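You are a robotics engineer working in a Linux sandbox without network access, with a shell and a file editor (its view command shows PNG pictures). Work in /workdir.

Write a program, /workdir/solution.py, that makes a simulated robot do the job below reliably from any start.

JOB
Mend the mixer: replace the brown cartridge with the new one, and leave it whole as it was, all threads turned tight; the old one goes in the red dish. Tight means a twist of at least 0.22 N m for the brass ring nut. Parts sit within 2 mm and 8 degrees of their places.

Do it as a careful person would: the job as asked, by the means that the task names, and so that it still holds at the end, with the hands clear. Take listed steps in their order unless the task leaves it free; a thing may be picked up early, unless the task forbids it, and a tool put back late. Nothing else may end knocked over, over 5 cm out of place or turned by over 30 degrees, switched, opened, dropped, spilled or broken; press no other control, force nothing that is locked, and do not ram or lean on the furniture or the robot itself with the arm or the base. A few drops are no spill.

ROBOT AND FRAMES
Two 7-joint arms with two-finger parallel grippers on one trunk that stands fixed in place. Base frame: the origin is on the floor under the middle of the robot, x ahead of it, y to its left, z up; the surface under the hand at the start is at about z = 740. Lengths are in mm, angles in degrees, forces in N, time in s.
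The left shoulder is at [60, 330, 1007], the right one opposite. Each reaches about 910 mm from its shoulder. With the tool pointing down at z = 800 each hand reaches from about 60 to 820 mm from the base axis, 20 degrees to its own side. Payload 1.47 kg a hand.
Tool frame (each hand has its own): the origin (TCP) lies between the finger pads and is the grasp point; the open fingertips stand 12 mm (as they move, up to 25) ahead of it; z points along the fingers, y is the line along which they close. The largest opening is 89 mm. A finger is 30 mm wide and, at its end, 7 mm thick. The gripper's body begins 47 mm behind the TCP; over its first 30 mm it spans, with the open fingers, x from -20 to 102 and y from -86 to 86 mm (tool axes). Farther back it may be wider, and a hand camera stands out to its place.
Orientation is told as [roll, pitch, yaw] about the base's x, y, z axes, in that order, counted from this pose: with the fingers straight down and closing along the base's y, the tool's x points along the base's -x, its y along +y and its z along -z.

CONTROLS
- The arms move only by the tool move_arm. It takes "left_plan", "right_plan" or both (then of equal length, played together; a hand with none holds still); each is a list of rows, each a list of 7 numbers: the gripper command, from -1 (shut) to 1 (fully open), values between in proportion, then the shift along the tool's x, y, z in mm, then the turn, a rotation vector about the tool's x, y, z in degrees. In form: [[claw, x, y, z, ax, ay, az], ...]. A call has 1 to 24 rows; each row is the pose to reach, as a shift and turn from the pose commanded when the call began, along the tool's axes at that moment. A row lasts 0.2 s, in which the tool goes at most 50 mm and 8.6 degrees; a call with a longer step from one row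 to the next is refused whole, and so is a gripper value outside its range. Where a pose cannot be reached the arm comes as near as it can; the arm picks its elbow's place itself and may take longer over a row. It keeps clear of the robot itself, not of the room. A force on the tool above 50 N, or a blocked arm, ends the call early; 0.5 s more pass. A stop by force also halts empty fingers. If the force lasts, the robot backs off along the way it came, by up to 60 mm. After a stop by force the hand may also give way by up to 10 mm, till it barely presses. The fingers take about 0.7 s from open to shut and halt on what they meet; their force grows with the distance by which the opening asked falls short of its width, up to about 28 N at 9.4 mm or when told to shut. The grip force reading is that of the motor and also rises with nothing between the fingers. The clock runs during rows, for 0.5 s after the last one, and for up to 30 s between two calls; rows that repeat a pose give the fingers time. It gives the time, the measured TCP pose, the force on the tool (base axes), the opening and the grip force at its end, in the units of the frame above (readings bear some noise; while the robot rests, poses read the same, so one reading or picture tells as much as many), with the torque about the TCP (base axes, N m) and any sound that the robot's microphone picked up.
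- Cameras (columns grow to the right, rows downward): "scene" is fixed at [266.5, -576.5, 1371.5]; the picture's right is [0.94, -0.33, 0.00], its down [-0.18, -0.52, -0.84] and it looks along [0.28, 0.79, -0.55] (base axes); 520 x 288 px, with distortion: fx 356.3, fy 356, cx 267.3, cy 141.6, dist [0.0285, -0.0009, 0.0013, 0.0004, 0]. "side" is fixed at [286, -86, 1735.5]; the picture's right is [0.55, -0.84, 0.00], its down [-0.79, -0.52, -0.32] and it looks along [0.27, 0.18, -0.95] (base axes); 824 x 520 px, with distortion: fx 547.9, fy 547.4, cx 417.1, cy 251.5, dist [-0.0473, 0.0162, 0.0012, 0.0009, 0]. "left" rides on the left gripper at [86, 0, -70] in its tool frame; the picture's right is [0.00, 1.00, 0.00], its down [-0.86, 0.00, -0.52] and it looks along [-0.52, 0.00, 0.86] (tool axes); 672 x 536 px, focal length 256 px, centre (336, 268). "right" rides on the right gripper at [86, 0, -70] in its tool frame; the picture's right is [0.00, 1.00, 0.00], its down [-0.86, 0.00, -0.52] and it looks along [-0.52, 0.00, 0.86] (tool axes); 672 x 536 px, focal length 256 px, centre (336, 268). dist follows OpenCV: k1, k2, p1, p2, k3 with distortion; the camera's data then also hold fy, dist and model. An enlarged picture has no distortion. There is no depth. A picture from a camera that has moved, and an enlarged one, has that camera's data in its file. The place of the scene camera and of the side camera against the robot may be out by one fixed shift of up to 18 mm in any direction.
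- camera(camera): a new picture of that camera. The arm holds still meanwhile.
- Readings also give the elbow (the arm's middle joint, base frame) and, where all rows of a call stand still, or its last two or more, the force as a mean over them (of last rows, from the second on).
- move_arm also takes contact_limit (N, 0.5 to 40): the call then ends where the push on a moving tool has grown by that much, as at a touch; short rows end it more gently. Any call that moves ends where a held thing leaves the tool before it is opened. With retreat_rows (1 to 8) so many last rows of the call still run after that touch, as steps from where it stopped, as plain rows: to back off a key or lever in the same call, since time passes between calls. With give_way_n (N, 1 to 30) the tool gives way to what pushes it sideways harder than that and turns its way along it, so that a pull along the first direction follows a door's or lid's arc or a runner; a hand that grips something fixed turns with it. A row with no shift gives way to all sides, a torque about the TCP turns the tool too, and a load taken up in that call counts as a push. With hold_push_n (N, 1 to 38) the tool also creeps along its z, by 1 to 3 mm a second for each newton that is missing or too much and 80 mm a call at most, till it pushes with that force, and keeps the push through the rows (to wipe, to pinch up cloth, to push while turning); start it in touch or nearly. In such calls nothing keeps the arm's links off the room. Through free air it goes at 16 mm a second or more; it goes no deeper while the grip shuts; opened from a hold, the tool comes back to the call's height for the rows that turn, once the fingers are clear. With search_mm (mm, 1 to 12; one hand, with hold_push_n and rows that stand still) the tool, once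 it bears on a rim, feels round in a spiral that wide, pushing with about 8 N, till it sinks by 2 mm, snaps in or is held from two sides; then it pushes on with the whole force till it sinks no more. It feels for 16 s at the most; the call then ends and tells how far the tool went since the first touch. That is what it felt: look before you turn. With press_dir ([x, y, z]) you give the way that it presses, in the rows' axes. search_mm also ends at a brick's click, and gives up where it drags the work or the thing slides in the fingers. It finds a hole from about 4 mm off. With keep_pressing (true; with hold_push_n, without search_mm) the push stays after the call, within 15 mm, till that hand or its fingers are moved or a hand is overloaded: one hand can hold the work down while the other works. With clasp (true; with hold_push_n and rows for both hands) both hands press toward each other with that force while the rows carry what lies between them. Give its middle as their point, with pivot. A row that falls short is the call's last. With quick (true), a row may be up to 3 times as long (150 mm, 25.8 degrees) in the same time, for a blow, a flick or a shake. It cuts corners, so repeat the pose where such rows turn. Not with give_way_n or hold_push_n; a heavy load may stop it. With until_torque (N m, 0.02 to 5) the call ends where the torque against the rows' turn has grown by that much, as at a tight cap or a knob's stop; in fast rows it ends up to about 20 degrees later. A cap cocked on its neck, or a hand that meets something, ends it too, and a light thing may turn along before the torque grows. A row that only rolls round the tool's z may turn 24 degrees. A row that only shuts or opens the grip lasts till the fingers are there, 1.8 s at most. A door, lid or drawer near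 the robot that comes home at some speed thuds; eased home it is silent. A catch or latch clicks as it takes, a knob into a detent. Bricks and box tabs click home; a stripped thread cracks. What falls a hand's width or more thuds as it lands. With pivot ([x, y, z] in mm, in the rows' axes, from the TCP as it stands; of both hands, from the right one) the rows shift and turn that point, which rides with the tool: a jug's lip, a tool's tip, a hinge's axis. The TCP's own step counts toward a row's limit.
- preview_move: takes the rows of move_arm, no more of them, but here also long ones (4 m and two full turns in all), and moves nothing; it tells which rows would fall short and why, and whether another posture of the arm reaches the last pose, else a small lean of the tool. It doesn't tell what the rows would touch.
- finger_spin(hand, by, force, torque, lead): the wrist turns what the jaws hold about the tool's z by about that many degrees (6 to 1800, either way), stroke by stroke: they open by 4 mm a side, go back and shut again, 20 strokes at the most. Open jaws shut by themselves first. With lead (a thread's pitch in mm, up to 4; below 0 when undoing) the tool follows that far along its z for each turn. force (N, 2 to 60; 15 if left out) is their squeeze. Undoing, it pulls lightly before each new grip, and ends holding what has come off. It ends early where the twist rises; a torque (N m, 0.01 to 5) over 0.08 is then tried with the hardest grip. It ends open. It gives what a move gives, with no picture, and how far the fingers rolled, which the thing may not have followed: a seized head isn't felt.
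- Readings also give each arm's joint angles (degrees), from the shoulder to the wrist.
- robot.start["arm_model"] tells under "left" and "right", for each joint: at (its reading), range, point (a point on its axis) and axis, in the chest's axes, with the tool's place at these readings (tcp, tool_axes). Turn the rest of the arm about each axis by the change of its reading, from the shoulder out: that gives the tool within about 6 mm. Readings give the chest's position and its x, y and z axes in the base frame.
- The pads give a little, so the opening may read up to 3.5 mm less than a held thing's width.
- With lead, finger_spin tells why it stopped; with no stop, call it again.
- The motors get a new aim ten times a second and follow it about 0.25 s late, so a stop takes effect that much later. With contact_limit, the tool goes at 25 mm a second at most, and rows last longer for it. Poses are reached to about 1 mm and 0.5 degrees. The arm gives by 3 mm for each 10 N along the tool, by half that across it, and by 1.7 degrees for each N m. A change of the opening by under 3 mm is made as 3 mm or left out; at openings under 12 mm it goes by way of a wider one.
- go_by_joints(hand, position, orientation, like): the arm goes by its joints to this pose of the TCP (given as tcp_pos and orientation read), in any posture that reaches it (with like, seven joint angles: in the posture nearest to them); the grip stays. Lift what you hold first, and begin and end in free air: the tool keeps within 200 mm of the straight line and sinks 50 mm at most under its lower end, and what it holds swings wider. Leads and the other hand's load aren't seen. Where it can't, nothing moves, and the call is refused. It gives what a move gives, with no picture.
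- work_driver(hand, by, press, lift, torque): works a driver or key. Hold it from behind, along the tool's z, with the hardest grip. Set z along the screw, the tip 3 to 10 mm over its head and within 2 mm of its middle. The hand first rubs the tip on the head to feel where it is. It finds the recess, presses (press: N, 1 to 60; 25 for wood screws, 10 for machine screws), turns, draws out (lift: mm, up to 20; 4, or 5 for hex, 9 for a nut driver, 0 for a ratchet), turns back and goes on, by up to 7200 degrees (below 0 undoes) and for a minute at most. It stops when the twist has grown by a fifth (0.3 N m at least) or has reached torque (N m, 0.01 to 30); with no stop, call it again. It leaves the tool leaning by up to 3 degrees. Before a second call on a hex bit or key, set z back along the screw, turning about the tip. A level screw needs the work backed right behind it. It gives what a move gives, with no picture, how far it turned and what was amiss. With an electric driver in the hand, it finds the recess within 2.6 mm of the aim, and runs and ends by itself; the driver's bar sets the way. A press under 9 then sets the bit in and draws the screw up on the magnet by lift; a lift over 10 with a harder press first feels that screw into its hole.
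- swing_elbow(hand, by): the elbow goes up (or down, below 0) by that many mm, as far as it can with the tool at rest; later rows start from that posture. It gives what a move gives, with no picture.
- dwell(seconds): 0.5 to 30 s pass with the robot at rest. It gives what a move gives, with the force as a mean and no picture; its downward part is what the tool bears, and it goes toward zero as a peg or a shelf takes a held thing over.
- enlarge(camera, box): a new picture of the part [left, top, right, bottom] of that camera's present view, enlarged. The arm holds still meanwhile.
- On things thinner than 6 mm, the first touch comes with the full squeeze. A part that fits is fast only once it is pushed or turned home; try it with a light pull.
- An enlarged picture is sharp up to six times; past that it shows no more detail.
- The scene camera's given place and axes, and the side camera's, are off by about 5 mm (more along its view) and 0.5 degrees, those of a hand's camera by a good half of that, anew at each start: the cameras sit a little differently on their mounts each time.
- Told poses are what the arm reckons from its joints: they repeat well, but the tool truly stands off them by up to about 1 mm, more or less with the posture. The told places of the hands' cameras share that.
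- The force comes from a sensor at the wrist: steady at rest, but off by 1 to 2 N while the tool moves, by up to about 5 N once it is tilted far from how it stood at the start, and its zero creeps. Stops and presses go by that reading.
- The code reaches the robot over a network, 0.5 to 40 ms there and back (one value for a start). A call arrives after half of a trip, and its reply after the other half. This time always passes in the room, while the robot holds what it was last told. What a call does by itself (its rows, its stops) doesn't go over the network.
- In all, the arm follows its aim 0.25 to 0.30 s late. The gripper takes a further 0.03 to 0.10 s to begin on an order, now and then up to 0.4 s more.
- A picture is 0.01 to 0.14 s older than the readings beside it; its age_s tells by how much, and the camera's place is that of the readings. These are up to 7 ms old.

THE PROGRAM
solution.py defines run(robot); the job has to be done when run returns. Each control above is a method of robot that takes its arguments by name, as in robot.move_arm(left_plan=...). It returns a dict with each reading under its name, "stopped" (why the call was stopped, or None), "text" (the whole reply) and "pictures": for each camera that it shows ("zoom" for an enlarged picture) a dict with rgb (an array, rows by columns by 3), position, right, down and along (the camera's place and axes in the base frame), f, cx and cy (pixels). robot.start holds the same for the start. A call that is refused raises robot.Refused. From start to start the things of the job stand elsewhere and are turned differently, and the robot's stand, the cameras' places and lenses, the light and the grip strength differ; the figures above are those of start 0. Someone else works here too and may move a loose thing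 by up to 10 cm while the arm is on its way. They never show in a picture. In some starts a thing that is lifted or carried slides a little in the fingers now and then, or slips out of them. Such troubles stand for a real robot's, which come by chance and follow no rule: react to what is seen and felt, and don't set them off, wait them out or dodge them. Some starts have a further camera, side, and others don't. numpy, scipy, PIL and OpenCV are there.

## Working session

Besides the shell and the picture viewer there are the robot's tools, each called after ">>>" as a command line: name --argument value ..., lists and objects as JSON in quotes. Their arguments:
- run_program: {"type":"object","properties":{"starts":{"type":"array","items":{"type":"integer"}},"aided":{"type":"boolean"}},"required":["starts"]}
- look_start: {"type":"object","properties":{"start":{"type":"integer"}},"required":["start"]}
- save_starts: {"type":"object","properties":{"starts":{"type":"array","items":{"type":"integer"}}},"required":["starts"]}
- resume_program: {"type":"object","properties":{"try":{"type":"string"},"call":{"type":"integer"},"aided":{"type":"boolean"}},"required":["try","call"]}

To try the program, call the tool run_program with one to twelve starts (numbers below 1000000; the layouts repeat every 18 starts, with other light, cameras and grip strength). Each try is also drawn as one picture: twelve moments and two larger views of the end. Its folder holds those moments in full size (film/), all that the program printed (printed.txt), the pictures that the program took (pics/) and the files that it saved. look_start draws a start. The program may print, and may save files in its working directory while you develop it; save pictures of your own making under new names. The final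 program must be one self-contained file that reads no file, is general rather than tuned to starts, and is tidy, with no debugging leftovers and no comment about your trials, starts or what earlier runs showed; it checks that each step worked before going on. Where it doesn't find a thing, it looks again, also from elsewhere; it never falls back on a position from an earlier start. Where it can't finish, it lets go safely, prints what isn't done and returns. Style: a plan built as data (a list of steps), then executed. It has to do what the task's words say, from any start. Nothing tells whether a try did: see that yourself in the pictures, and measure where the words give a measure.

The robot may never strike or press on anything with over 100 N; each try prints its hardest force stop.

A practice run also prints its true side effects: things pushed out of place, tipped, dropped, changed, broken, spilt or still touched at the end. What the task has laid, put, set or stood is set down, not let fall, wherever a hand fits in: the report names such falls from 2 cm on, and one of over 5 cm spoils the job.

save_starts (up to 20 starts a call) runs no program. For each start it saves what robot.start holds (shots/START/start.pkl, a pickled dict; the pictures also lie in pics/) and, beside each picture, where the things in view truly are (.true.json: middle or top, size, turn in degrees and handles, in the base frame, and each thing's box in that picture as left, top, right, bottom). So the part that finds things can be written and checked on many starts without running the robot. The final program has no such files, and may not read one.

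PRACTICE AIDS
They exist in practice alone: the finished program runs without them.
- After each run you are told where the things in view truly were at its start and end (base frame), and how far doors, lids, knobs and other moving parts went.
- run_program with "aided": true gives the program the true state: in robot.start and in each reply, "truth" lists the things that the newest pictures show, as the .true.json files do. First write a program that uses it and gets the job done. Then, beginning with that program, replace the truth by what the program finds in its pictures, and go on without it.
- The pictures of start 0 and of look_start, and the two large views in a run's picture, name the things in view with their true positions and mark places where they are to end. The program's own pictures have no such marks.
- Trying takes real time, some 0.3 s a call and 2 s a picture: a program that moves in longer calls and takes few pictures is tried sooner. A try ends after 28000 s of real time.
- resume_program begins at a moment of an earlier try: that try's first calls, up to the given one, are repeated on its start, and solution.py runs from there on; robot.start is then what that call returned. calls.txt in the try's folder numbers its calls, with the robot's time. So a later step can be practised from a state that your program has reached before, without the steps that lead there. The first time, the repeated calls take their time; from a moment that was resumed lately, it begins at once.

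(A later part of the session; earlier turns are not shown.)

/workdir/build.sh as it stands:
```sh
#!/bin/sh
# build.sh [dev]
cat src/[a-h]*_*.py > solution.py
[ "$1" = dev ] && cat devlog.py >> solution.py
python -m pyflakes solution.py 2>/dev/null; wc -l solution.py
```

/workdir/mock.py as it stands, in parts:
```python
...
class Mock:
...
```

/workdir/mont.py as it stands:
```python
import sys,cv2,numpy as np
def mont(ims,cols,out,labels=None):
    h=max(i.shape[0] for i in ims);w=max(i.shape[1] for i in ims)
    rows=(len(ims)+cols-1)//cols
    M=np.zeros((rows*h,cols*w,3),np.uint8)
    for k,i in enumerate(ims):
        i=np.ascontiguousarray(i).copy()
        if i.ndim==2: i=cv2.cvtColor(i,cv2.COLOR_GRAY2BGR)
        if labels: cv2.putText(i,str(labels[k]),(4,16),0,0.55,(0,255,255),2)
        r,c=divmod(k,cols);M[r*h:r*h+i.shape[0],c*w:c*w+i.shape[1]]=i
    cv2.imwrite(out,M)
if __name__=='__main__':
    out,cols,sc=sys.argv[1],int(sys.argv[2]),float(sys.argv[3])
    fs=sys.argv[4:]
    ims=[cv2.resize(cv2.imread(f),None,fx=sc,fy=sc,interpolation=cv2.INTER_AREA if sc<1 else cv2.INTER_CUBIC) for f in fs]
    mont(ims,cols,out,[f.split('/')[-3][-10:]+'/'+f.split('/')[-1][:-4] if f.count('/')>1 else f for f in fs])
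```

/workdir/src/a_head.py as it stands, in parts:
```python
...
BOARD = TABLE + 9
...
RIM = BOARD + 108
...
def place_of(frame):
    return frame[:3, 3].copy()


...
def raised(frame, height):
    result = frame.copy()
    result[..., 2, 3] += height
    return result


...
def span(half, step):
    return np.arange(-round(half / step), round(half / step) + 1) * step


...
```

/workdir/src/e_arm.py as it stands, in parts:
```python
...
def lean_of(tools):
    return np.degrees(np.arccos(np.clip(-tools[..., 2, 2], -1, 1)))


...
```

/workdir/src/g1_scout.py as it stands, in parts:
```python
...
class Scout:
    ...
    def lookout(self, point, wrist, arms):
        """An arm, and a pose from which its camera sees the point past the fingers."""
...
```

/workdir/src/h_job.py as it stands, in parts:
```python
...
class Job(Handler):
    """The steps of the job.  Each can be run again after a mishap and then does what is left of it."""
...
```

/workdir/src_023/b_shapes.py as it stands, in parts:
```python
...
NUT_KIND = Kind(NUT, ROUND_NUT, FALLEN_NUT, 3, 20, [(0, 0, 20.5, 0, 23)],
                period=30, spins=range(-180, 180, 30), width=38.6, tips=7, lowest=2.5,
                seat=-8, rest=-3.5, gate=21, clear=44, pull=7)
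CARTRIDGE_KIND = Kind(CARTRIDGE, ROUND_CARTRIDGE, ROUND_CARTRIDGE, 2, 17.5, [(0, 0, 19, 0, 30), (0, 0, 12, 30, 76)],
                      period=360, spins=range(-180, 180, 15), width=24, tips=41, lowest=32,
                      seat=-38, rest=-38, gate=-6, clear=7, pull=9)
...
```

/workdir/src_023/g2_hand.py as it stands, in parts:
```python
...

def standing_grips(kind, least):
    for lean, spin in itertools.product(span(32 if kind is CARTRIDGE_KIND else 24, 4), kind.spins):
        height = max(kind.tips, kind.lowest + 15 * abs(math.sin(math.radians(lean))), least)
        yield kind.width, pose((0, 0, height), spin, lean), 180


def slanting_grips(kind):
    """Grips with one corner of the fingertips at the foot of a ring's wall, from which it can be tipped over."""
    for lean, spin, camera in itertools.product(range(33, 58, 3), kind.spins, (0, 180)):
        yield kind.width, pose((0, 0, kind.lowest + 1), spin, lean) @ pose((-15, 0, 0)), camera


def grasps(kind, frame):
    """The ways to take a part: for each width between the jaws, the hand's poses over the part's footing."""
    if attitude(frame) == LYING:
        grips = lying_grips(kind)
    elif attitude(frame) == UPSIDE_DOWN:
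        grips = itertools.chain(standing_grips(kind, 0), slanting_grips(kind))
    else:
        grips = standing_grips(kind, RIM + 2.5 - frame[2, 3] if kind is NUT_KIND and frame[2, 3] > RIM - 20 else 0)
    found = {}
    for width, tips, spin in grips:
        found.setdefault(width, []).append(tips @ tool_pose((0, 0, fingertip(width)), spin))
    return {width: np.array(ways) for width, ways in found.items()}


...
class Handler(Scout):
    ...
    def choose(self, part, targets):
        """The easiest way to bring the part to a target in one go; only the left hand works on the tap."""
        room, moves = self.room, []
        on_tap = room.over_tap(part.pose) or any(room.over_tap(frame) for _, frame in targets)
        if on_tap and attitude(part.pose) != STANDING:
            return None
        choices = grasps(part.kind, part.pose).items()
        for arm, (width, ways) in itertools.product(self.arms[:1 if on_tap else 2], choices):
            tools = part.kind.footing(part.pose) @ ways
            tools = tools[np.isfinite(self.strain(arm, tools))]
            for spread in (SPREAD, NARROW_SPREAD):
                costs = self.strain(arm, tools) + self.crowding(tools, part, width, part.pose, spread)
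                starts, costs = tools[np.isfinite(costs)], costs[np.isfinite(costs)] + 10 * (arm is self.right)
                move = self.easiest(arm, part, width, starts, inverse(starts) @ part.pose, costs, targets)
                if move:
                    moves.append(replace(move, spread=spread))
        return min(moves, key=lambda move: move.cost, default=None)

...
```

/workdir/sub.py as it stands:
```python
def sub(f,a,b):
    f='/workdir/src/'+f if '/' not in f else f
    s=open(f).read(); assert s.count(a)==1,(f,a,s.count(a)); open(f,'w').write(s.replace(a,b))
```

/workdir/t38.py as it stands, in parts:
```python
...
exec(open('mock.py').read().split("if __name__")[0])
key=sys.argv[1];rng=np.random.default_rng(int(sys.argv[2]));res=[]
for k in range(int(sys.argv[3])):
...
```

```bash
cd /workdir; cat lib.py; sed -i "s/^key=sys.argv\[1\]/_note=lambda text: None\nkey=sys.argv[1]/" t38.py; nproc; (timeout 500 python t38.py lever 1 80 > /tmp/l1.txt 2>&1 &) ; (timeout 500 python t38.py dome 1 80 > /tmp/d1.txt 2>&1 &); timeout 500 python t38.py nut 1 80 > /tmp/n1.txt 2>&1; sleep 5; tail -n 30 /tmp/l1.txt /tmp/d1.txt /tmp/n1.txt
```

```text
import glob as _g
for _f in sorted(_g.glob('/workdir/src/[a-h]*_*.py')): exec(compile(open(_f).read(),_f,'exec'))
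import pickle,json,sys
from mont import mont
import common
np.set_printoptions(precision=2,suppress=True,linewidth=200)
CAL=pickle.load(open('/workdir/cal010.pkl','rb'))
def view_of(s,mount,side='left'):
    p=common.load_pic(s['file']);l=s['last'];o=l[side+'_orientation']
    return View(p,tool_pose(l[side+'_tcp_pos'],o[2],o[1],o[0]),mount,l[side+'_width'])
_M={}
def mount010(st):
    if st not in _M:
        import t_cal
        S=[s for s in common.shots(f'010_start{st}') if s['tag']=='cal']
        c=np.array(common.truth(st)['chrome dome cover']['centre']);D=[t_cal.dots(common.load_pic(s['file']),c)[0] for s in S]
        V=[view_of(s,CAMERA_MOUNT) for s in S]
        def res(x):
            r=[]
            for v,d in zip(V,D):
                v.mount=moved(CAMERA_MOUNT,x[:3],x[3:6]);r+=list((v.project(x[6:].reshape(2,3))-np.array(d)).ravel()/v.focal*130)
            return np.r_[np.array(r)/0.2,x[:3]/2.5,x[3:6]/.3,(x[8]-904.2)/.05,(x[11]-904.2)/.05]
        x=least_squares(res,np.r_[np.zeros(6),c[0]-10,c[1]+6,904,c[0]-10,c[1]-6,904]).x
        _M[st]=moved(CAMERA_MOUNT,x[:3],x[3:6])
    return _M[st]
try: _M.update(pickle.load(open('/workdir/mounts.pkl','rb')))
except Exception: pass
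def draw(v,items,scale=1):
    im=np.ascontiguousarray(v.rgb[:,:,::-1].astype(np.uint8))
    if scale!=1: im=cv2.resize(im,None,fx=scale,fy=scale,interpolation=cv2.INTER_CUBIC if scale>1 else cv2.INTER_AREA)
    for shape,frame in items:
        if frame is None: continue
        P,n=v.edge_points(shape,frame,max(.7,4/scale/v.scale(place_of(frame))));sh=v.shows(P)
        for (x,y),k in zip((v.project(P)+.5)*scale-.5,sh):
            if abs(x)<5000 and abs(y)<5000: cv2.circle(im,(int(x*16),int(y*16)),14,(0,255,0) if k else (255,0,255),-1,cv2.LINE_AA,4)
    return im
NAMES={'chrome mixer lever':('LEVER',13),'chrome dome cover':('DOME',10),'brass ring nut':('NUT',11.5),'brown cartridge':('CARTRIDGE',38),'new cartridge':('CARTRIDGE',38)}
def truth_frame(t):
    n=t['name'];yaw=t['yaw']-90;c=np.array(t['centre'],float)
    if 'lever' in n: c=c-level(yaw,31.2)
    c[2]=t['foot_top_z'][0]
    return pose(c,yaw)
KINDS={'chrome mixer lever':LEVER_KIND,'chrome dome cover':DOME_KIND,'brass ring nut':NUT_KIND,'brown cartridge':CARTRIDGE_KIND,'new cartridge':CARTRIDGE_KIND}
lies=lambda f:attitude(f)==LYING
2
==> /tmp/l1.txt <==
9 [627.  90.] [212. -26.] 740.0 dist 823 handle vs bearing -80
15 [677. 140.] [ 125. -109.] 740.0 dist 799 handle vs bearing 110
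14 [627.  90.] [99. -2.] 740.0 dist 709 handle vs bearing 112
15 [677. 140.] [181. -33.] 740.0 dist 828 handle vs bearing -60
6 [677. 140.] [158. -25.] 740.0 dist 804 handle vs bearing -95
6 [677. 140.] [104. -19.] 740.0 dist 750 handle vs bearing -74
1 [677.  40.] [108. 137.] 740.0 dist 741 handle vs bearing 111
1 [677.  40.] [176. -41.] 740.0 dist 859 handle vs bearing 144

==> /tmp/d1.txt <==
14 [627.  90.] [99. -2.] 740.0 dist 709 handle vs bearing 112
15 [677. 140.] [181. -33.] 740.0 dist 828 handle vs bearing -60
1 [677.  40.] [176. -41.] 740.0 dist 859 handle vs bearing 144
15 [677. 140.] [179. -64.] 740.0 dist 835 handle vs bearing 10
11 [627.  40.] [202. -70.] 740.0 dist 849 handle vs bearing -102
Counter({'direct': 67, 'park': 6, 'FAIL': 5, 'shove': 2})

==> /tmp/n1.txt <==
1 [677.  40.] [171. -42.] 740.0 dist 855 handle vs bearing -142
7 [527. 190.] [108.  11.] 740.0 dist 589 handle vs bearing 12
1 [677.  40.] [176. -41.] 740.0 dist 859 handle vs bearing 144
Counter({'direct': 50, 'park': 18, 'shove': 9, 'FAIL': 3})
```

```bash
cd /workdir; grep -n "slipped" runs/025_start69/trace.txt | head -3; n=$(grep -n "slipped" runs/025_start69/trace.txt | head -1 | cut -d: -f1); sed -n "$((n-25)),$((n+30))p" runs/025_start69/trace.txt | cut -c1-260; tail -3 /tmp/l1.txt
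```

```text
59:  32   67.3     !! travel: Trouble('the lever slipped out of the fingers')
60:  32   67.3   !! put: Trouble('the lever slipped out of the fingers')
390: 280  499.8     !! travel: Trouble('the dome slipped out of the fingers')
  21   49.2   parking(lever) -> list300
  21   49.2   choose(lever, list300) -> Move(10 left hold P[0.0, 0.0, 28.2, 30.0, 180.0] -> P[680.3, 314.4, 748.9, 180.0, 0.0])
  21   49.2   pick(lever, Move(10 left hold P[0.0, 0.0, 28.2, 30.0, 180.0] -> P[680.3, 314.4, 748.9, 180.0, 0.0]))
  21   49.2     inspect_tap()
  22   53.6       travel(left, T[677.5, 141.2, 940.0, 8.0, 0.0, 0.0], 89.00) -> None at T[676.9, 141.0, 939.5, 8.0, 0.2, -0.1] w 88.8 F [-0.4, 0.4, -0.2] tw 0.00 
  23   53.6       find_flat(BLOCK, P[677.5, 141.2, 857.0, -179.9, 0.0], 12, 6) -> (0.90, P[677.5, 141.0, 857.0, -179.7, 0.0])
  24   53.6       find_on_tap(lever, P[677.5, 141.0, 857.0, -179.7, 0.0]) -> (0.72, P[677.0, 141.3, 877.9, -179.5, 0.0])
  24   53.6     = inspect_tap -> 
  25   56.4     travel(left, T[677.0, 141.3, 938.7, 30.5, 0.0, 0.0], 66.80) -> None at T[676.6, 141.0, 938.7, 30.5, 0.1, -0.1] w 66.9 F [-0.1, 0.2, 0.0] tw -0.01 
  25   56.4     settle(left, T[677.0, 141.3, 938.7, 30.5, 0.0, 0.0], 1.20) -> None at T[676.6, 141.0, 938.7, 30.5, 0.1, -0.1] w 66.9 F [-0.1, 0.2, 0.0] tw -0.01 
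  26   58.3     touch(left, T[677.0, 141.3, 906.2, 30.5, 0.0, 0.0], 5, 5) -> False at T[676.4, 140.6, 905.9, 30.5, 0.2, -0.1] w 66.9 F [0.2, 0.3, -0.1] tw 0.00 
  27   59.1     settle(left, T[677.0, 141.3, 906.2, 30.5, 0.0, 0.0]) -> None at T[677.0, 141.7, 906.2, 30.5, 0.1, -0.1] w 66.9 F [0.0, 0.1, -0.1] tw 0.00 
  28   61.0     grip(left, 0) -> None at T[677.1, 141.1, 907.3, 30.5, -0.2, -0.1] w 44.4 F [-2.2, -1.4, 2.3] tw 0.03 
  28   61.0     lift(left, lever, 31.06)
  29   63.1       HEARD pop
  29   63.1       touch(left, T[677.0, 141.3, 937.2, 30.5, 0.0, 0.0], 16, 4) -> False at T[677.2, 141.9, 937.6, 30.5, -0.2, 0.0] w 44.4 F [0.0, 0.1, -1.3] tw 0.00 pop
  30   63.1       find_in_hand(P[677.1, 142.1, 908.2, -179.5, 0.1]) -> (0.81, P[677.8, 142.2, 908.3, 179.6, 0.5])
  30   63.1       look_in_hand(left) -> True hold P[0.5, 0.0, 29.3, 30.9, 179.6]
  30   63.1     = lift -> True
  30   63.1   = pick -> True
  30   63.1   put(left)
  30   63.1     parking(lever) -> list300
  31   66.3     HEARD thud
  31   66.3     STOP stopped in row 7 (left hand): the held thing left the tool; the commanded pose is now the measured one
  32   67.3     grip(left, 0) -> None at T[679.1, 233.5, 957.4, 30.5, -0.1, -0.2] w 0.0 F [0.0, 0.2, 0.1] tw 0.00 popthud
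  32   67.3     !! travel: Trouble('the lever slipped out of the fingers')
  32   67.3   !! put: Trouble('the lever slipped out of the fingers')
  32   67.3   locate(lever)
  33   69.1     travel(left, T[679.7, 233.7, 959.0, 21.2, 0.0, 0.0], 89.00) -> None at T[679.2, 233.4, 959.1, 21.4, 0.2, 0.1] w 88.8 F [-0.3, 0.2, 0.4] tw 0.01 popthud
  34   69.1     candidates(lever, 0, [679.7, 233.7, 769.0]) -> list5
  35   69.1     find_part(lever, P[717.7, 109.7, 775.0, -179.7, 0.0]) -> (0.00, P[718.4, 112.8, 775.0, 93.1, 0.0])
  36   69.1     find_part(lever, P[869.7, 199.7, 740.0, -179.7, 0.0]) -> (0.73, P[870.6, 201.5, 740.0, 14.6, 0.0])
  36   69.1 carry_out(pull off the dome)
  36   69.1   locate(dome)
  36   69.1   locate(dome)
  36   69.1   parking(dome) -> list288
  36   69.1   choose(dome, list288) -> Move(11 left hold P[-0.0, -0.0, 28.4, 30.0, 180.0] -> P[680.3, 314.4, 748.9, 180.0, 0.0])
  36   69.1   pick(dome, Move(11 left hold P[-0.0, -0.0, 28.4, 30.0, 180.0] -> P[680.3, 314.4, 748.9, 180.0, 0.0]))
  36   69.1     inspect_tap()
  37   73.8       travel(left, T[677.0, 141.3, 940.0, 8.0, 0.0, 0.0], 89.00) -> None at T[677.3, 140.6, 940.4, 7.9, 0.1, 0.0] w 88.8 F [-0.3, 0.3, -0.3] tw 0.00 popthud
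  38   73.8       find_flat(BLOCK, P[677.0, 141.3, 857.0, -179.7, 0.0], 12, 6) -> (0.88, P[677.7, 140.9, 857.0, -179.6, 0.0])
  39   73.8       find_on_tap(dome, P[677.7, 140.9, 857.0, -179.6, 0.0]) -> (0.84, P[677.7, 141.2, 857.0, -179.6, 0.0])
  39   73.8     = inspect_tap -> 
  40   76.4     travel(left, T[677.6, 141.2, 938.4, 30.4, -0.0, -0.0], 69.20) -> None at T[677.5, 141.0, 938.3, 30.4, 0.2, -0.0] w 68.7 F [0.1, 0.1, 0.1] tw 0.00 popthud
  40   76.4     settle(left, T[677.6, 141.2, 938.4, 30.4, -0.0, -0.0], 1.20) -> None at T[677.5, 141.0, 938.3, 30.4, 0.2, -0.0] w 68.7 F [0.1, 0.1, 0.1] tw 0.00 popthud
  41   79.2     touch(left, T[677.6, 141.2, 885.4, 30.4, -0.0, -0.0], 5, 5) -> False at T[677.6, 140.4, 885.1, 30.4, 0.2, -0.0] w 68.7 F [0.0, 0.1, -0.4] tw 0.01 popthud
  42   80.0     settle(left, T[677.6, 141.2, 885.4, 30.4, -0.0, -0.0]) -> None at T[677.9, 141.6, 885.1, 30.4, -0.3, 0.3] w 68.7 F [0.3, 0.1, 0.3] tw 0.00 popthud
  43   81.7     grip(left, 0) -> None at T[678.0, 141.7, 885.3, 30.4, -0.3, 0.2] w 47.1 F [-0.2, 0.3, 0.1] tw 0.00 popthud
  43   81.7     lift(left, dome, 51.96)
  44   84.8       HEARD pop
  44   84.8       touch(left, T[677.6, 141.2, 937.4, 30.4, -0.0, -0.0], 16, 4) -> False at T[677.6, 142.1, 937.9, 30.4, -0.3, 0.2] w 47.1 F [-0.3, 0.4, 0.1] tw -0.01 popthudpop
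  45   84.8       find_in_hand(P[677.3, 141.6, 909.6, -179.6, 0.0]) -> (0.66, P[677.0, 141.7, 909.2, -179.6, 0.1])
  45   84.8       look_in_hand(left) -> True hold P[-0.6, -0.5, 28.7, 30.0, 179.7]
  45   84.8     = lift -> True
  45   84.8   = pick -> True
  45   84.8   put(left)
1 [677.  40.] [176. -41.] 740.0 dist 859 handle vs bearing 144
15 [677. 140.] [148. -76.] 740.0 dist 810 handle vs bearing 77
15 [677. 140.] [179. -64.] 740.0 dist 835 handle vs bearing 10
```

```bash
cd /workdir; pkill -f t38.py; python - <<'E'
from sub import sub
sub('g2_hand.py','''def standing_grips(kind, least):
    for lean, spin in itertools.product(span(32 if kind is CARTRIDGE_KIND else 24, 4), kind.spins):''','''def standing_grips(kind, steepest, least=0):
    for lean, spin in itertools.product(span(steepest, 4), kind.spins):''')
sub('g2_hand.py','''def grasps(kind, frame):
''','''def grasps(kind, frame, for_tap=False):
''')
sub('g2_hand.py','''itertools.chain(standing_grips(kind, 0), slanting_grips(kind))
    else:
        grips = standing_grips(kind, RIM + 2.5 - frame[2, 3] if kind is NUT_KIND and frame[2, 3] > RIM - 20 else 0)
''','''itertools.chain(standing_grips(kind, 24), slanting_grips(kind))
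    elif not for_tap:
        grips = standing_grips(kind, 44)
    elif kind is CARTRIDGE_KIND:
        grips = standing_grips(kind, 32)
    else:
        grips = standing_grips(kind, 24, RIM + 2.5 - frame[2, 3] if kind is NUT_KIND and frame[2, 3] > RIM - 20 else 0)
''')
sub('g2_hand.py','choices = grasps(part.kind, part.pose).items()','choices = grasps(part.kind, part.pose, on_tap).items()')
E
awk 'length>120' src/*; (timeout 560 python t38.py lever 1 60 > /tmp/l1.txt 2>&1 &) ; timeout 560 python t38.py dome 1 80 > /tmp/d1.txt 2>&1; sleep 100; tail -n 30 /tmp/l1.txt /tmp/d1.txt
```

```text
==> /tmp/l1.txt <==
9 [627.  90.] [212. -26.] 740.0 dist 823 handle vs bearing -80
15 [677. 140.] [ 125. -109.] 740.0 dist 799 handle vs bearing 110
14 [627.  90.] [99. -2.] 740.0 dist 709 handle vs bearing 112
6 [677. 140.] [158. -25.] 740.0 dist 804 handle vs bearing -95
6 [677. 140.] [104. -19.] 740.0 dist 750 handle vs bearing -74
1 [677.  40.] [108. 137.] 740.0 dist 741 handle vs bearing 111
1 [677.  40.] [176. -41.] 740.0 dist 859 handle vs bearing 144
Counter({'direct': 33, 'park': 10, 'shove': 10, 'FAIL': 7})

==> /tmp/d1.txt <==
14 [627.  90.] [99. -2.] 740.0 dist 709 handle vs bearing 112
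1 [677.  40.] [176. -41.] 740.0 dist 859 handle vs bearing 144
Counter({'direct': 67, 'park': 9, 'FAIL': 2, 'shove': 2})
```

```bash
cd /workdir; ./build.sh dev; (timeout 570 python mock.py 0 1 2 3 4 5 6 7 8 > /tmp/m1.txt 2>&1 &) ; timeout 570 python mock.py 9 10 11 12 13 14 15 16 17 > /tmp/m2.txt 2>&1; sleep 3; cat /tmp/m1.txt /tmp/m2.txt
```

```text
1893 solution.py
The mixer is mended and the old cartridge is in the dish.
0 t 414 cpu 10 picks 6 []
The mixer is mended and the old cartridge is in the dish.
1 t 521 cpu 14 picks 8 []
The mixer is mended and the old cartridge is in the dish.
2 t 416 cpu 9 picks 6 []
The mixer is mended and the old cartridge is in the dish.
3 t 472 cpu 12 picks 7 []
The mixer is mended and the old cartridge is in the dish.
4 t 504 cpu 13 picks 8 []
The mixer is mended and the old cartridge is in the dish.
5 t 417 cpu 6 picks 6 []
The mixer is mended and the old cartridge is in the dish.
6 t 457 cpu 10 picks 7 []
The mixer is mended and the old cartridge is in the dish.
7 t 418 cpu 9 picks 6 []
The mixer is mended and the old cartridge is in the dish.
8 t 474 cpu 16 picks 8 []
The mixer is mended and the old cartridge is in the dish.
9 t 453 cpu 13 picks 7 []
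The mixer is mended and the old cartridge is in the dish.
10 t 425 cpu 9 picks 6 []
The mixer is mended and the old cartridge is in the dish.
11 t 464 cpu 12 picks 7 []
The mixer is mended and the old cartridge is in the dish.
12 t 515 cpu 15 picks 8 []
The mixer is mended and the old cartridge is in the dish.
13 t 452 cpu 10 picks 7 []
The mixer is mended and the old cartridge is in the dish.
14 t 482 cpu 10 picks 7 []
The mixer is mended and the old cartridge is in the dish.
15 t 417 cpu 9 picks 6 []
The mixer is mended and the old cartridge is in the dish.
16 t 420 cpu 9 picks 6 []
The mixer is mended and the old cartridge is in the dish.
17 t 505 cpu 14 picks 8 []
```

```bash
cd /workdir; cat > t39.py <<'E'
exec(open('mock.py').read().split("if __name__")[0])
_note=lambda text: None
for st in range(18):
    M=Mock(st);job=Job(M);R=job.room;R.tap,R.board=M.tap,M.board
    for kk in ('lever','dome','nut','old'): R.parts[kk].pose=raised(R.tap,R.parts[kk].kind.seat)
    out=[]
    for arm in (job.right,job.left):
        p=np.r_[R.tap[:2,3],BOARD+20]
        L=[job.lookout(p,w,[arm]) for w in (30,120,300,210)]
        out.append([None if l is None else (np.round(place_of(l[1])).tolist(),round(float(lean_of(l[1])))) for l in L][:2])
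    print(st,R.tap[:2,3].round(),out)
E
python t39.py
```

```text
0 [577.  90.] [[([577.0, 90.0, 959.0], 0), ([577.0, 90.0, 959.0], 0)], [([577.0, 90.0, 959.0], 0), ([577.0, 90.0, 959.0], 0)]]
1 [677.  40.] [[([654.0, 26.0, 957.0], 8), ([654.0, 26.0, 957.0], 8)], [([677.0, 40.0, 959.0], 0), ([677.0, 40.0, 959.0], 0)]]
2 [577.  90.] [[([577.0, 90.0, 959.0], 0), ([577.0, 90.0, 959.0], 0)], [([577.0, 90.0, 959.0], 0), ([577.0, 90.0, 959.0], 0)]]
3 [577. -10.] [[([577.0, -10.0, 959.0], 0), ([577.0, -10.0, 959.0], 0)], [([577.0, -10.0, 959.0], 0), ([577.0, -10.0, 959.0], 0)]]
4 [677. 140.] [[([635.0, 108.0, 952.0], 16), ([635.0, 108.0, 952.0], 16)], [([677.0, 140.0, 959.0], 0), ([677.0, 140.0, 959.0], 0)]]
5 [527.  40.] [[([527.0, 40.0, 959.0], 0), ([527.0, 40.0, 959.0], 0)], [([527.0, 40.0, 959.0], 0), ([527.0, 40.0, 959.0], 0)]]
6 [677. 140.] [[([635.0, 108.0, 952.0], 16), ([635.0, 108.0, 952.0], 16)], [([677.0, 140.0, 959.0], 0), ([677.0, 140.0, 959.0], 0)]]
7 [527. 190.] [[([509.0, 170.0, 957.0], 8), ([509.0, 170.0, 957.0], 8)], [([527.0, 190.0, 959.0], 0), ([527.0, 190.0, 959.0], 0)]]
8 [527. 190.] [[([509.0, 170.0, 957.0], 8), ([509.0, 170.0, 957.0], 8)], [([527.0, 190.0, 959.0], 0), ([527.0, 190.0, 959.0], 0)]]
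9 [627.  90.] [[([606.0, 74.0, 957.0], 8), ([606.0, 74.0, 957.0], 8)], [([627.0, 90.0, 959.0], 0), ([627.0, 90.0, 959.0], 0)]]
10 [627. 190.] [[([588.0, 155.0, 952.0], 16), ([588.0, 155.0, 952.0], 16)], [([627.0, 190.0, 959.0], 0), ([627.0, 190.0, 959.0], 0)]]
11 [627.  40.] [[([627.0, 40.0, 959.0], 0), ([627.0, 40.0, 959.0], 0)], [([627.0, 40.0, 959.0], 0), ([627.0, 40.0, 959.0], 0)]]
12 [627. -10.] [[([627.0, -10.0, 959.0], 0), ([627.0, -10.0, 959.0], 0)], [([627.0, -10.0, 959.0], 0), ([627.0, -10.0, 959.0], 0)]]
13 [627.  90.] [[([606.0, 74.0, 957.0], 8), ([606.0, 74.0, 957.0], 8)], [([627.0, 90.0, 959.0], 0), ([627.0, 90.0, 959.0], 0)]]
14 [627.  90.] [[([606.0, 74.0, 957.0], 8), ([606.0, 74.0, 957.0], 8)], [([627.0, 90.0, 959.0], 0), ([627.0, 90.0, 959.0], 0)]]
15 [677. 140.] [[([635.0, 108.0, 952.0], 16), ([635.0, 108.0, 952.0], 16)], [([677.0, 140.0, 959.0], 0), ([677.0, 140.0, 959.0], 0)]]
16 [577. 140.] [[([557.0, 122.0, 957.0], 8), ([557.0, 122.0, 957.0], 8)], [([577.0, 140.0, 959.0], 0), ([577.0, 140.0, 959.0], 0)]]
17 [677. 140.] [[([635.0, 108.0, 952.0], 16), ([635.0, 108.0, 952.0], 16)], [([677.0, 140.0, 959.0], 0), ([677.0, 140.0, 959.0], 0)]]
```

>>> run_program --starts '[66,67,69,74,75,76,78,79,80,81,82,83]'

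```text
start 66: the program ran to its end; ended at 685 s after 392 calls; force stops 0; side effects: none; picture: runs/026_start66/film.png
truly, at the start (base frame, mm): new cartridge middle [690.0, -114.0, 787.0], turned -99.0 degrees; chrome dome cover middle [627.0, -10.0, 867.0], turned -90.0 degrees; chrome mixer lever middle [596.0, -10.0, 891.0], turned -90.0 degrees; red dish top [575.0, -222.0, 753.0], turned -90.0 degrees; red dish middle [575.0, -222.0, 760.0], turned -90.0 degrees
truly, at the end (base frame, mm): new cartridge middle [627.0, -10.0, 857.0], turned -91.0 degrees; chrome dome cover middle [628.0, -11.0, 867.0], turned -91.0 degrees; chrome mixer lever middle [597.0, -10.0, 891.0], turned -91.0 degrees; brown cartridge middle [574.0, -223.0, 791.0], turned -91.0 degrees; red dish top [575.0, -222.0, 753.0], turned -90.0 degrees; red dish middle [575.0, -222.0, 760.0], turned -90.0 degrees
pull off the lever: the lever slipped out of the fingers
The mixer is mended and the old cartridge is in the dish.

start 67: the program ran to its end; ended at 677 s after 390 calls; force stops 0; side effects: none; picture: runs/026_start67/film.png
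truly, at the start (base frame, mm): new cartridge middle [696.0, -62.0, 787.0], turned -100.0 degrees; chrome dome cover middle [627.0, 90.0, 867.0], turned -90.0 degrees; chrome mixer lever middle [596.0, 90.0, 891.0], turned -90.0 degrees; red dish top [575.0, -122.0, 753.0], turned -90.0 degrees; mixer tap body middle [603.0, 90.0, 803.0], turned -90.0 degrees; blue work board middle [605.0, 90.0, 744.0], turned -90.0 degrees; red dish middle [575.0, -122.0, 760.0], turned -90.0 degrees
truly, at the end (base frame, mm): new cartridge middle [626.0, 90.0, 857.0], turned -91.0 degrees; chrome dome cover middle [627.0, 90.0, 867.0], turned -91.0 degrees; chrome mixer lever middle [596.0, 90.0, 891.0], turned -91.0 degrees; brown cartridge middle [573.0, -122.0, 791.0], turned -90.0 degrees; red dish top [575.0, -122.0, 753.0], turned -90.0 degrees
pull off the lever: the lever slipped out of the fingers
set the new cartridge in: the new cartridge slipped out of the fingers
The mixer is mended and the old cartridge is in the dish.

start 69: the program ran to its end; ended at 808 s after 578 calls; force stops 0; side effects: mixer cartridge is still touched; picture: runs/026_start69/film.png
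truly, at the start (base frame, mm): new cartridge middle [645.0, 21.0, 787.0], turned -166.0 degrees; chrome dome cover middle [677.0, 140.0, 867.0], turned -90.0 degrees; chrome mixer lever middle [646.0, 140.0, 891.0], turned -90.0 degrees; red dish top [701.0, -72.0, 753.0], turned 103.0 degrees; mixer tap body middle [653.0, 140.0, 803.0], turned -90.0 degrees; blue work board middle [655.0, 140.0, 744.0], turned -90.0 degrees
truly, at the end (base frame, mm): new cartridge middle [602.0, 14.0, 796.0], turned -127.0 degrees; brass ring nut middle [602.0, 13.0, 799.0], turned 0.0 degrees; chrome dome cover middle [577.0, -111.0, 759.0], turned -91.0 degrees; chrome mixer lever middle [648.0, 314.0, 762.0], turned -90.0 degrees; brown cartridge middle [699.0, -71.0, 791.0], turned -76.0 degrees; red dish top [700.0, -71.0, 753.0], turned 103.0 degrees; mixer tap body middle [654.0, 139.0, 803.0], turned -88.0 degrees; red dish middle [700.0, -71.0, 760.0], turned 103.0 degrees; blue work board middle [654.0, 141.0, 744.0], turned -90.0 degrees; mixer tap leaflet middle [1027.0, 10.0, 873.0], turned -100.0 degrees
unscrew the ring nut: the ring nut slipped out of the fingers
screw the ring nut tight: the ring nut does not go onto the tap
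screw the ring nut tight: the ring nut cannot be set down where it should go
screw the ring nut tight: the ring nut cannot be set down where it should go
screw the ring nut tight: the ring nut cannot be set down where it should go
screw the ring nut tight: the ring nut cannot be set down where it should go
screw the ring nut tight: the ring nut cannot be set down where it should go
Not done: screw the ring nut tight; snap the dome on; snap the lever on; see that the old cartridge is in the dish.
take the hands away: the ring nut cannot be set down where it should go
take the hands away: the ring nut cannot be set down where it should go
take the hands away: the ring nut cannot be set down where it should go

start 74: the program ran to its end; ended at 580 s after 329 calls; force stops 0; side effects: none; picture: runs/026_start74/film.png
truly, at the start (base frame, mm): new cartridge middle [639.0, -74.0, 787.0], turned 47.0 degrees; chrome dome cover middle [577.0, 90.0, 867.0], turned -90.0 degrees; chrome mixer lever middle [546.0, 90.0, 891.0], turned -90.0 degrees; red dish top [525.0, -122.0, 753.0], turned -90.0 degrees; red dish middle [525.0, -122.0, 760.0], turned -90.0 degrees; mixer tap body middle [553.0, 90.0, 803.0], turned -90.0 degrees; blue work board middle [555.0, 90.0, 744.0], turned -90.0 degrees
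truly, at the end (base frame, mm): new cartridge middle [576.0, 90.0, 857.0], turned -90.0 degrees; chrome dome cover middle [577.0, 90.0, 867.0], turned -90.0 degrees; chrome mixer lever middle [546.0, 88.0, 891.0], turned -88.0 degrees; brown cartridge middle [523.0, -122.0, 791.0], turned -89.0 degrees; red dish top [525.0, -122.0, 753.0], turned -90.0 degrees; yellow duster middle [570.0, -657.0, 979.0], its own corners [[563.0, -557.0, 892.0], [556.0, -751.0, 898.0], [587.0, -746.0, 898.0], [572.0, -557.0, 905.0]], 8% lying open; red dish middle [525.0, -122.0, 760.0], turned -90.0 degrees
The mixer is mended and the old cartridge is in the dish.

start 75: the program ran to its end; ended at 676 s after 377 calls; force stops 0; side effects: none; picture: runs/026_start75/film.png
truly, at the start (base frame, mm): new cartridge middle [649.0, -108.0, 787.0], turned -125.0 degrees; chrome dome cover middle [577.0, -10.0, 867.0], turned -90.0 degrees; chrome mixer lever middle [546.0, -10.0, 891.0], turned -90.0 degrees; red dish top [632.0, -226.0, 753.0], turned 13.0 degrees; red dish middle [632.0, -226.0, 760.0], turned 13.0 degrees; mixer tap body middle [553.0, -10.0, 803.0], turned -90.0 degrees; blue work board middle [555.0, -10.0, 744.0], turned -90.0 degrees
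truly, at the end (base frame, mm): new cartridge middle [576.0, -10.0, 857.0], turned -88.0 degrees; chrome dome cover middle [578.0, -10.0, 867.0], turned -91.0 degrees; chrome mixer lever middle [546.0, -11.0, 891.0], turned -88.0 degrees; brown cartridge middle [629.0, -225.0, 791.0], turned -96.0 degrees; red dish top [632.0, -227.0, 753.0], turned 13.0 degrees
The mixer is mended and the old cartridge is in the dish.

start 76: the program ran to its end; ended at 722 s after 421 calls; force stops 0; side effects: none; picture: runs/026_start76/film.png
truly, at the start (base frame, mm): new cartridge middle [822.0, 1.0, 757.0], turned 89.0 degrees; chrome dome cover middle [677.0, 140.0, 867.0], turned -90.0 degrees; chrome mixer lever middle [646.0, 140.0, 891.0], turned -90.0 degrees; red dish top [714.0, -78.0, 753.0], turned 81.0 degrees; mixer tap body middle [653.0, 140.0, 803.0], turned -90.0 degrees; blue work board middle [655.0, 140.0, 744.0], turned -90.0 degrees
truly, at the end (base frame, mm): new cartridge middle [677.0, 140.0, 857.0], turned -92.0 degrees; chrome dome cover middle [678.0, 140.0, 867.0], turned -91.0 degrees; chrome mixer lever middle [647.0, 141.0, 891.0], turned -92.0 degrees; brown cartridge middle [715.0, -77.0, 791.0], turned -49.0 degrees; red dish top [714.0, -78.0, 753.0], turned 81.0 degrees
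The mixer is mended and the old cartridge is in the dish.

start 78: the program ran to its end; ended at 622 s after 348 calls; force stops 0; side effects: none; picture: runs/026_start78/film.png
truly, at the start (base frame, mm): new cartridge middle [721.0, -41.0, 787.0], turned 4.0 degrees; chrome dome cover middle [677.0, 140.0, 867.0], turned -90.0 degrees; chrome mixer lever middle [646.0, 140.0, 891.0], turned -90.0 degrees; red dish top [625.0, -72.0, 753.0], turned -90.0 degrees; red dish middle [625.0, -72.0, 760.0], turned -90.0 degrees; mixer tap body middle [653.0, 140.0, 803.0], turned -90.0 degrees
truly, at the end (base frame, mm): new cartridge middle [677.0, 139.0, 857.0], turned -92.0 degrees; chrome dome cover middle [678.0, 139.0, 867.0], turned -90.0 degrees; chrome mixer lever middle [647.0, 140.0, 891.0], turned -91.0 degrees; brown cartridge middle [623.0, -72.0, 791.0], turned -89.0 degrees; red dish top [625.0, -72.0, 753.0], turned -90.0 degrees
The mixer is mended and the old cartridge is in the dish.

start 79: the program ran to its end; ended at 584 s after 340 calls; force stops 0; side effects: none; picture: runs/026_start79/film.png
truly, at the start (base frame, mm): new cartridge middle [505.0, 85.0, 787.0], turned -156.0 degrees; chrome dome cover middle [527.0, 190.0, 867.0], turned -90.0 degrees; chrome mixer lever middle [496.0, 190.0, 891.0], turned -90.0 degrees; red dish top [475.0, -22.0, 753.0], turned -90.0 degrees; red dish middle [475.0, -22.0, 760.0], turned -90.0 degrees; mixer tap body middle [503.0, 190.0, 803.0], turned -90.0 degrees; blue work board middle [505.0, 190.0, 744.0], turned -90.0 degrees
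truly, at the end (base frame, mm): new cartridge middle [526.0, 190.0, 857.0], turned -90.0 degrees; chrome dome cover middle [528.0, 190.0, 867.0], turned -91.0 degrees; chrome mixer lever middle [496.0, 189.0, 891.0], turned -89.0 degrees; brown cartridge middle [473.0, -20.0, 791.0], turned -88.0 degrees; red dish top [475.0, -22.0, 753.0], turned -90.0 degrees; yellow duster middle [520.0, -557.0, 979.0], its own corners [[513.0, -457.0, 892.0], [506.0, -651.0, 898.0], [537.0, -646.0, 898.0], [522.0, -457.0, 905.0]], 8% lying open; mixer tap body middle [504.0, 190.0, 803.0], turned -91.0 degrees; blue work board middle [505.0, 190.0, 744.0], turned -90.0 degrees
The mixer is mended and the old cartridge is in the dish.

start 80: the program ran to its end; ended at 667 s after 378 calls; force stops 0; side effects: none; picture: runs/026_start80/film.png
truly, at the start (base frame, mm): new cartridge middle [681.0, -17.0, 757.0], turned 95.0 degrees; chrome dome cover middle [527.0, 190.0, 867.0], turned -90.0 degrees; chrome mixer lever middle [496.0, 190.0, 891.0], turned -90.0 degrees; red dish top [475.0, -22.0, 753.0], turned -90.0 degrees; mixer tap body middle [503.0, 190.0, 803.0], turned -90.0 degrees; blue work board middle [505.0, 190.0, 744.0], turned -90.0 degrees; red dish middle [475.0, -22.0, 760.0], turned -90.0 degrees
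truly, at the end (base frame, mm): new cartridge middle [526.0, 190.0, 857.0], turned -93.0 degrees; chrome dome cover middle [527.0, 190.0, 867.0], turned -90.0 degrees; chrome mixer lever middle [496.0, 191.0, 891.0], turned -92.0 degrees; brown cartridge middle [472.0, -24.0, 791.0], turned -90.0 degrees; red dish top [475.0, -22.0, 753.0], turned -90.0 degrees; yellow duster middle [520.0, -557.0, 979.0], its own corners [[513.0, -457.0, 892.0], [506.0, -651.0, 898.0], [537.0, -646.0, 898.0], [522.0, -457.0, 905.0]], 8% lying open; mixer tap body middle [503.0, 190.0, 803.0], turned -90.0 degrees; blue work board middle [505.0, 190.0, 744.0], turned -90.0 degrees
The mixer is mended and the old cartridge is in the dish.

start 81: the program ran to its end; ended at 644 s after 361 calls; force stops 0; side effects: none; picture: runs/026_start81/film.png
truly, at the start (base frame, mm): new cartridge middle [702.0, -61.0, 787.0], turned -143.0 degrees; chrome dome cover middle [627.0, 90.0, 867.0], turned -90.0 degrees; chrome mixer lever middle [596.0, 90.0, 891.0], turned -90.0 degrees; red dish top [575.0, -122.0, 753.0], turned -90.0 degrees; mixer tap body middle [603.0, 90.0, 803.0], turned -90.0 degrees; blue work board middle [605.0, 90.0, 744.0], turned -90.0 degrees; red dish middle [575.0, -122.0, 760.0], turned -90.0 degrees
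truly, at the end (base frame, mm): new cartridge middle [627.0, 89.0, 857.0], turned -89.0 degrees; chrome dome cover middle [628.0, 90.0, 867.0], turned -90.0 degrees; chrome mixer lever middle [596.0, 88.0, 891.0], turned -86.0 degrees; brown cartridge middle [573.0, -124.0, 791.0], turned -89.0 degrees; red dish top [575.0, -122.0, 753.0], turned -90.0 degrees
stand the new cartridge ready: the new cartridge slipped out of the fingers
unscrew the ring nut: the ring nut slipped out of the fingers
The mixer is mended and the old cartridge is in the dish.

start 82: the program ran to its end; ended at 557 s after 331 calls; force stops 0; side effects: none; picture: runs/026_start82/film.png
truly, at the start (base frame, mm): new cartridge middle [703.0, 29.0, 787.0], turned -141.0 degrees; chrome dome cover middle [627.0, 190.0, 867.0], turned -90.0 degrees; chrome mixer lever middle [596.0, 190.0, 891.0], turned -90.0 degrees; red dish top [575.0, -22.0, 753.0], turned -90.0 degrees; red dish middle [575.0, -22.0, 760.0], turned -90.0 degrees; mixer tap body middle [603.0, 190.0, 803.0], turned -90.0 degrees
truly, at the end (base frame, mm): new cartridge middle [628.0, 190.0, 857.0], turned -88.0 degrees; chrome dome cover middle [628.0, 190.0, 867.0], turned -84.0 degrees; chrome mixer lever middle [597.0, 188.0, 891.0], turned -87.0 degrees; brown cartridge middle [574.0, -25.0, 791.0], turned -80.0 degrees; red dish top [576.0, -22.0, 753.0], turned -90.0 degrees; yellow duster middle [620.0, -557.0, 979.0], its own corners [[613.0, -457.0, 892.0], [606.0, -651.0, 898.0], [637.0, -646.0, 898.0], [622.0, -457.0, 905.0]], 8% lying open; mixer tap body middle [604.0, 190.0, 803.0], turned -90.0 degrees
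The mixer is mended and the old cartridge is in the dish.

start 83: the program ran to its end; ended at 599 s after 343 calls; force stops 0; side effects: none; picture: runs/026_start83/film.png
truly, at the start (base frame, mm): new cartridge middle [688.0, -154.0, 787.0], turned -112.0 degrees; chrome dome cover middle [627.0, 40.0, 867.0], turned -90.0 degrees; chrome mixer lever middle [596.0, 40.0, 891.0], turned -90.0 degrees; red dish top [575.0, -172.0, 753.0], turned -90.0 degrees; mixer tap body middle [603.0, 40.0, 803.0], turned -90.0 degrees; blue work board middle [605.0, 40.0, 744.0], turned -90.0 degrees; red dish middle [575.0, -172.0, 760.0], turned -90.0 degrees
truly, at the end (base frame, mm): new cartridge middle [627.0, 39.0, 857.0], turned -88.0 degrees; chrome dome cover middle [628.0, 40.0, 867.0], turned -90.0 degrees; chrome mixer lever middle [597.0, 39.0, 891.0], turned -88.0 degrees; brown cartridge middle [577.0, -170.0, 791.0], turned -109.0 degrees; red dish top [575.0, -172.0, 753.0], turned -90.0 degrees
The mixer is mended and the old cartridge is in the dish.
```

```bash
cd /workdir; python summ.py 026; grep -n "carry_out" runs/026_start69/trace.txt | cut -c1-150
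```

```text
start66 tw [0.38, 0.36, 0.4] dome end-start [-0.1 -0.1] lever [0.1 0.2] F 19 j1 66 [[1, 2, 15], [-1, 0, 19]] ppss [] minscore 0.69
start67 tw [0.27, 0.3, 0.5] dome end-start [ 0.5 -0.1] lever [-0.1 -0.1] F 21 j1 62 [[-1, 2, 19], [-4, 1, 21]] ptptss [] minscore 0.0
start69 tw [0.02, -0.01, 0.01] dome end-start [0. 0.] lever [0. 0.] F 9 j1 47 [] ppt [] minscore 0.73
start74 tw [0.32, 0.39, 0.46] dome end-start [-0.1  0.1] lever [ 0.1 -0.2] F 20 j1 149 [[-4, 1, 15], [-4, 2, 20]] ppss ['117:unwind'] minscore 0.75
start75 tw [0.29, 0.48, 0.49] dome end-start [-0.2 -0.3] lever [-0.3 -0.1] F 20 j1 73 [[-4, 3, 18], [-4, 2, 20], [0, 0, 0]] ppssps [] minscore 0.74
start76 tw [0.27, 0.37, 0.42] dome end-start [0.3 0.2] lever [ 0.1 -0.1] F 21 j1 62 [[-5, 1, 20], [-3, 1, 20]] ppss [] minscore 0.7
start78 tw [0.33, 0.33, 0.46] dome end-start [0.  0.2] lever [ 0.2 -0.2] F 21 j1 47 [[-4, 2, 20], [-2, 1, 18]] ppss [] minscore 0.64
start79 tw [0.31, 0.36, 0.54] dome end-start [0.3 0.1] lever [ 0.2 -0.2] F 22 j1 87 [[-4, 1, 18], [-3, 2, 22]] ppss [] minscore 0.65
start80 tw [0.31, 0.31, 0.49] dome end-start [ 0.5 -0.1] lever [0.3 0.1] F 22 j1 42 [[-5, 1, 20], [-4, 2, 21]] ppss [] minscore 0.62
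start81 tw [0.26, 0.38, 0.4] dome end-start [0.1 0.6] lever [ 0.1 -0.1] F 18 j1 61 [[-4, 1, 18], [-4, 0, 16]] ppss [] minscore 0.71
start82 tw [0.28, 0.41, 0.52] dome end-start [0.2 0.4] lever [0.2 0. ] F 18 j1 56 [[-2, 1, 18], [-1, 1, 17]] ppss [] minscore 0.6
start83 tw [0.32, 0.36, 0.44] dome end-start [-0.1  0.1] lever [-0.1 -0.4] F 19 j1 62 [[-2, 2, 19], [-1, 2, 17]] ppss [] minscore 0.72
1:   0    0.0 carry_out(find the work board)
6:   2    9.3 carry_out(find the tap)
12:   9   31.2 carry_out(measure how the left camera sits)
25:  21   64.5 carry_out(find the red dish)
29:  23   71.0 carry_out(stand the new cartridge ready)
35:  26   72.4 carry_out(pull off the lever)
71:  44  101.3 carry_out(pull off the dome)
107:  62  130.4 carry_out(unscrew the ring nut)
165: 120  226.6 carry_out(put the old cartridge in the dish)
233: 155  294.5 carry_out(set the new cartridge in)
280: 187  341.1 carry_out(screw the ring nut tight)
638: 497  702.9 = carry_out -> 
639: 497  702.9 carry_out(take the hands away)
745: 578  807.9 = carry_out -> 
```

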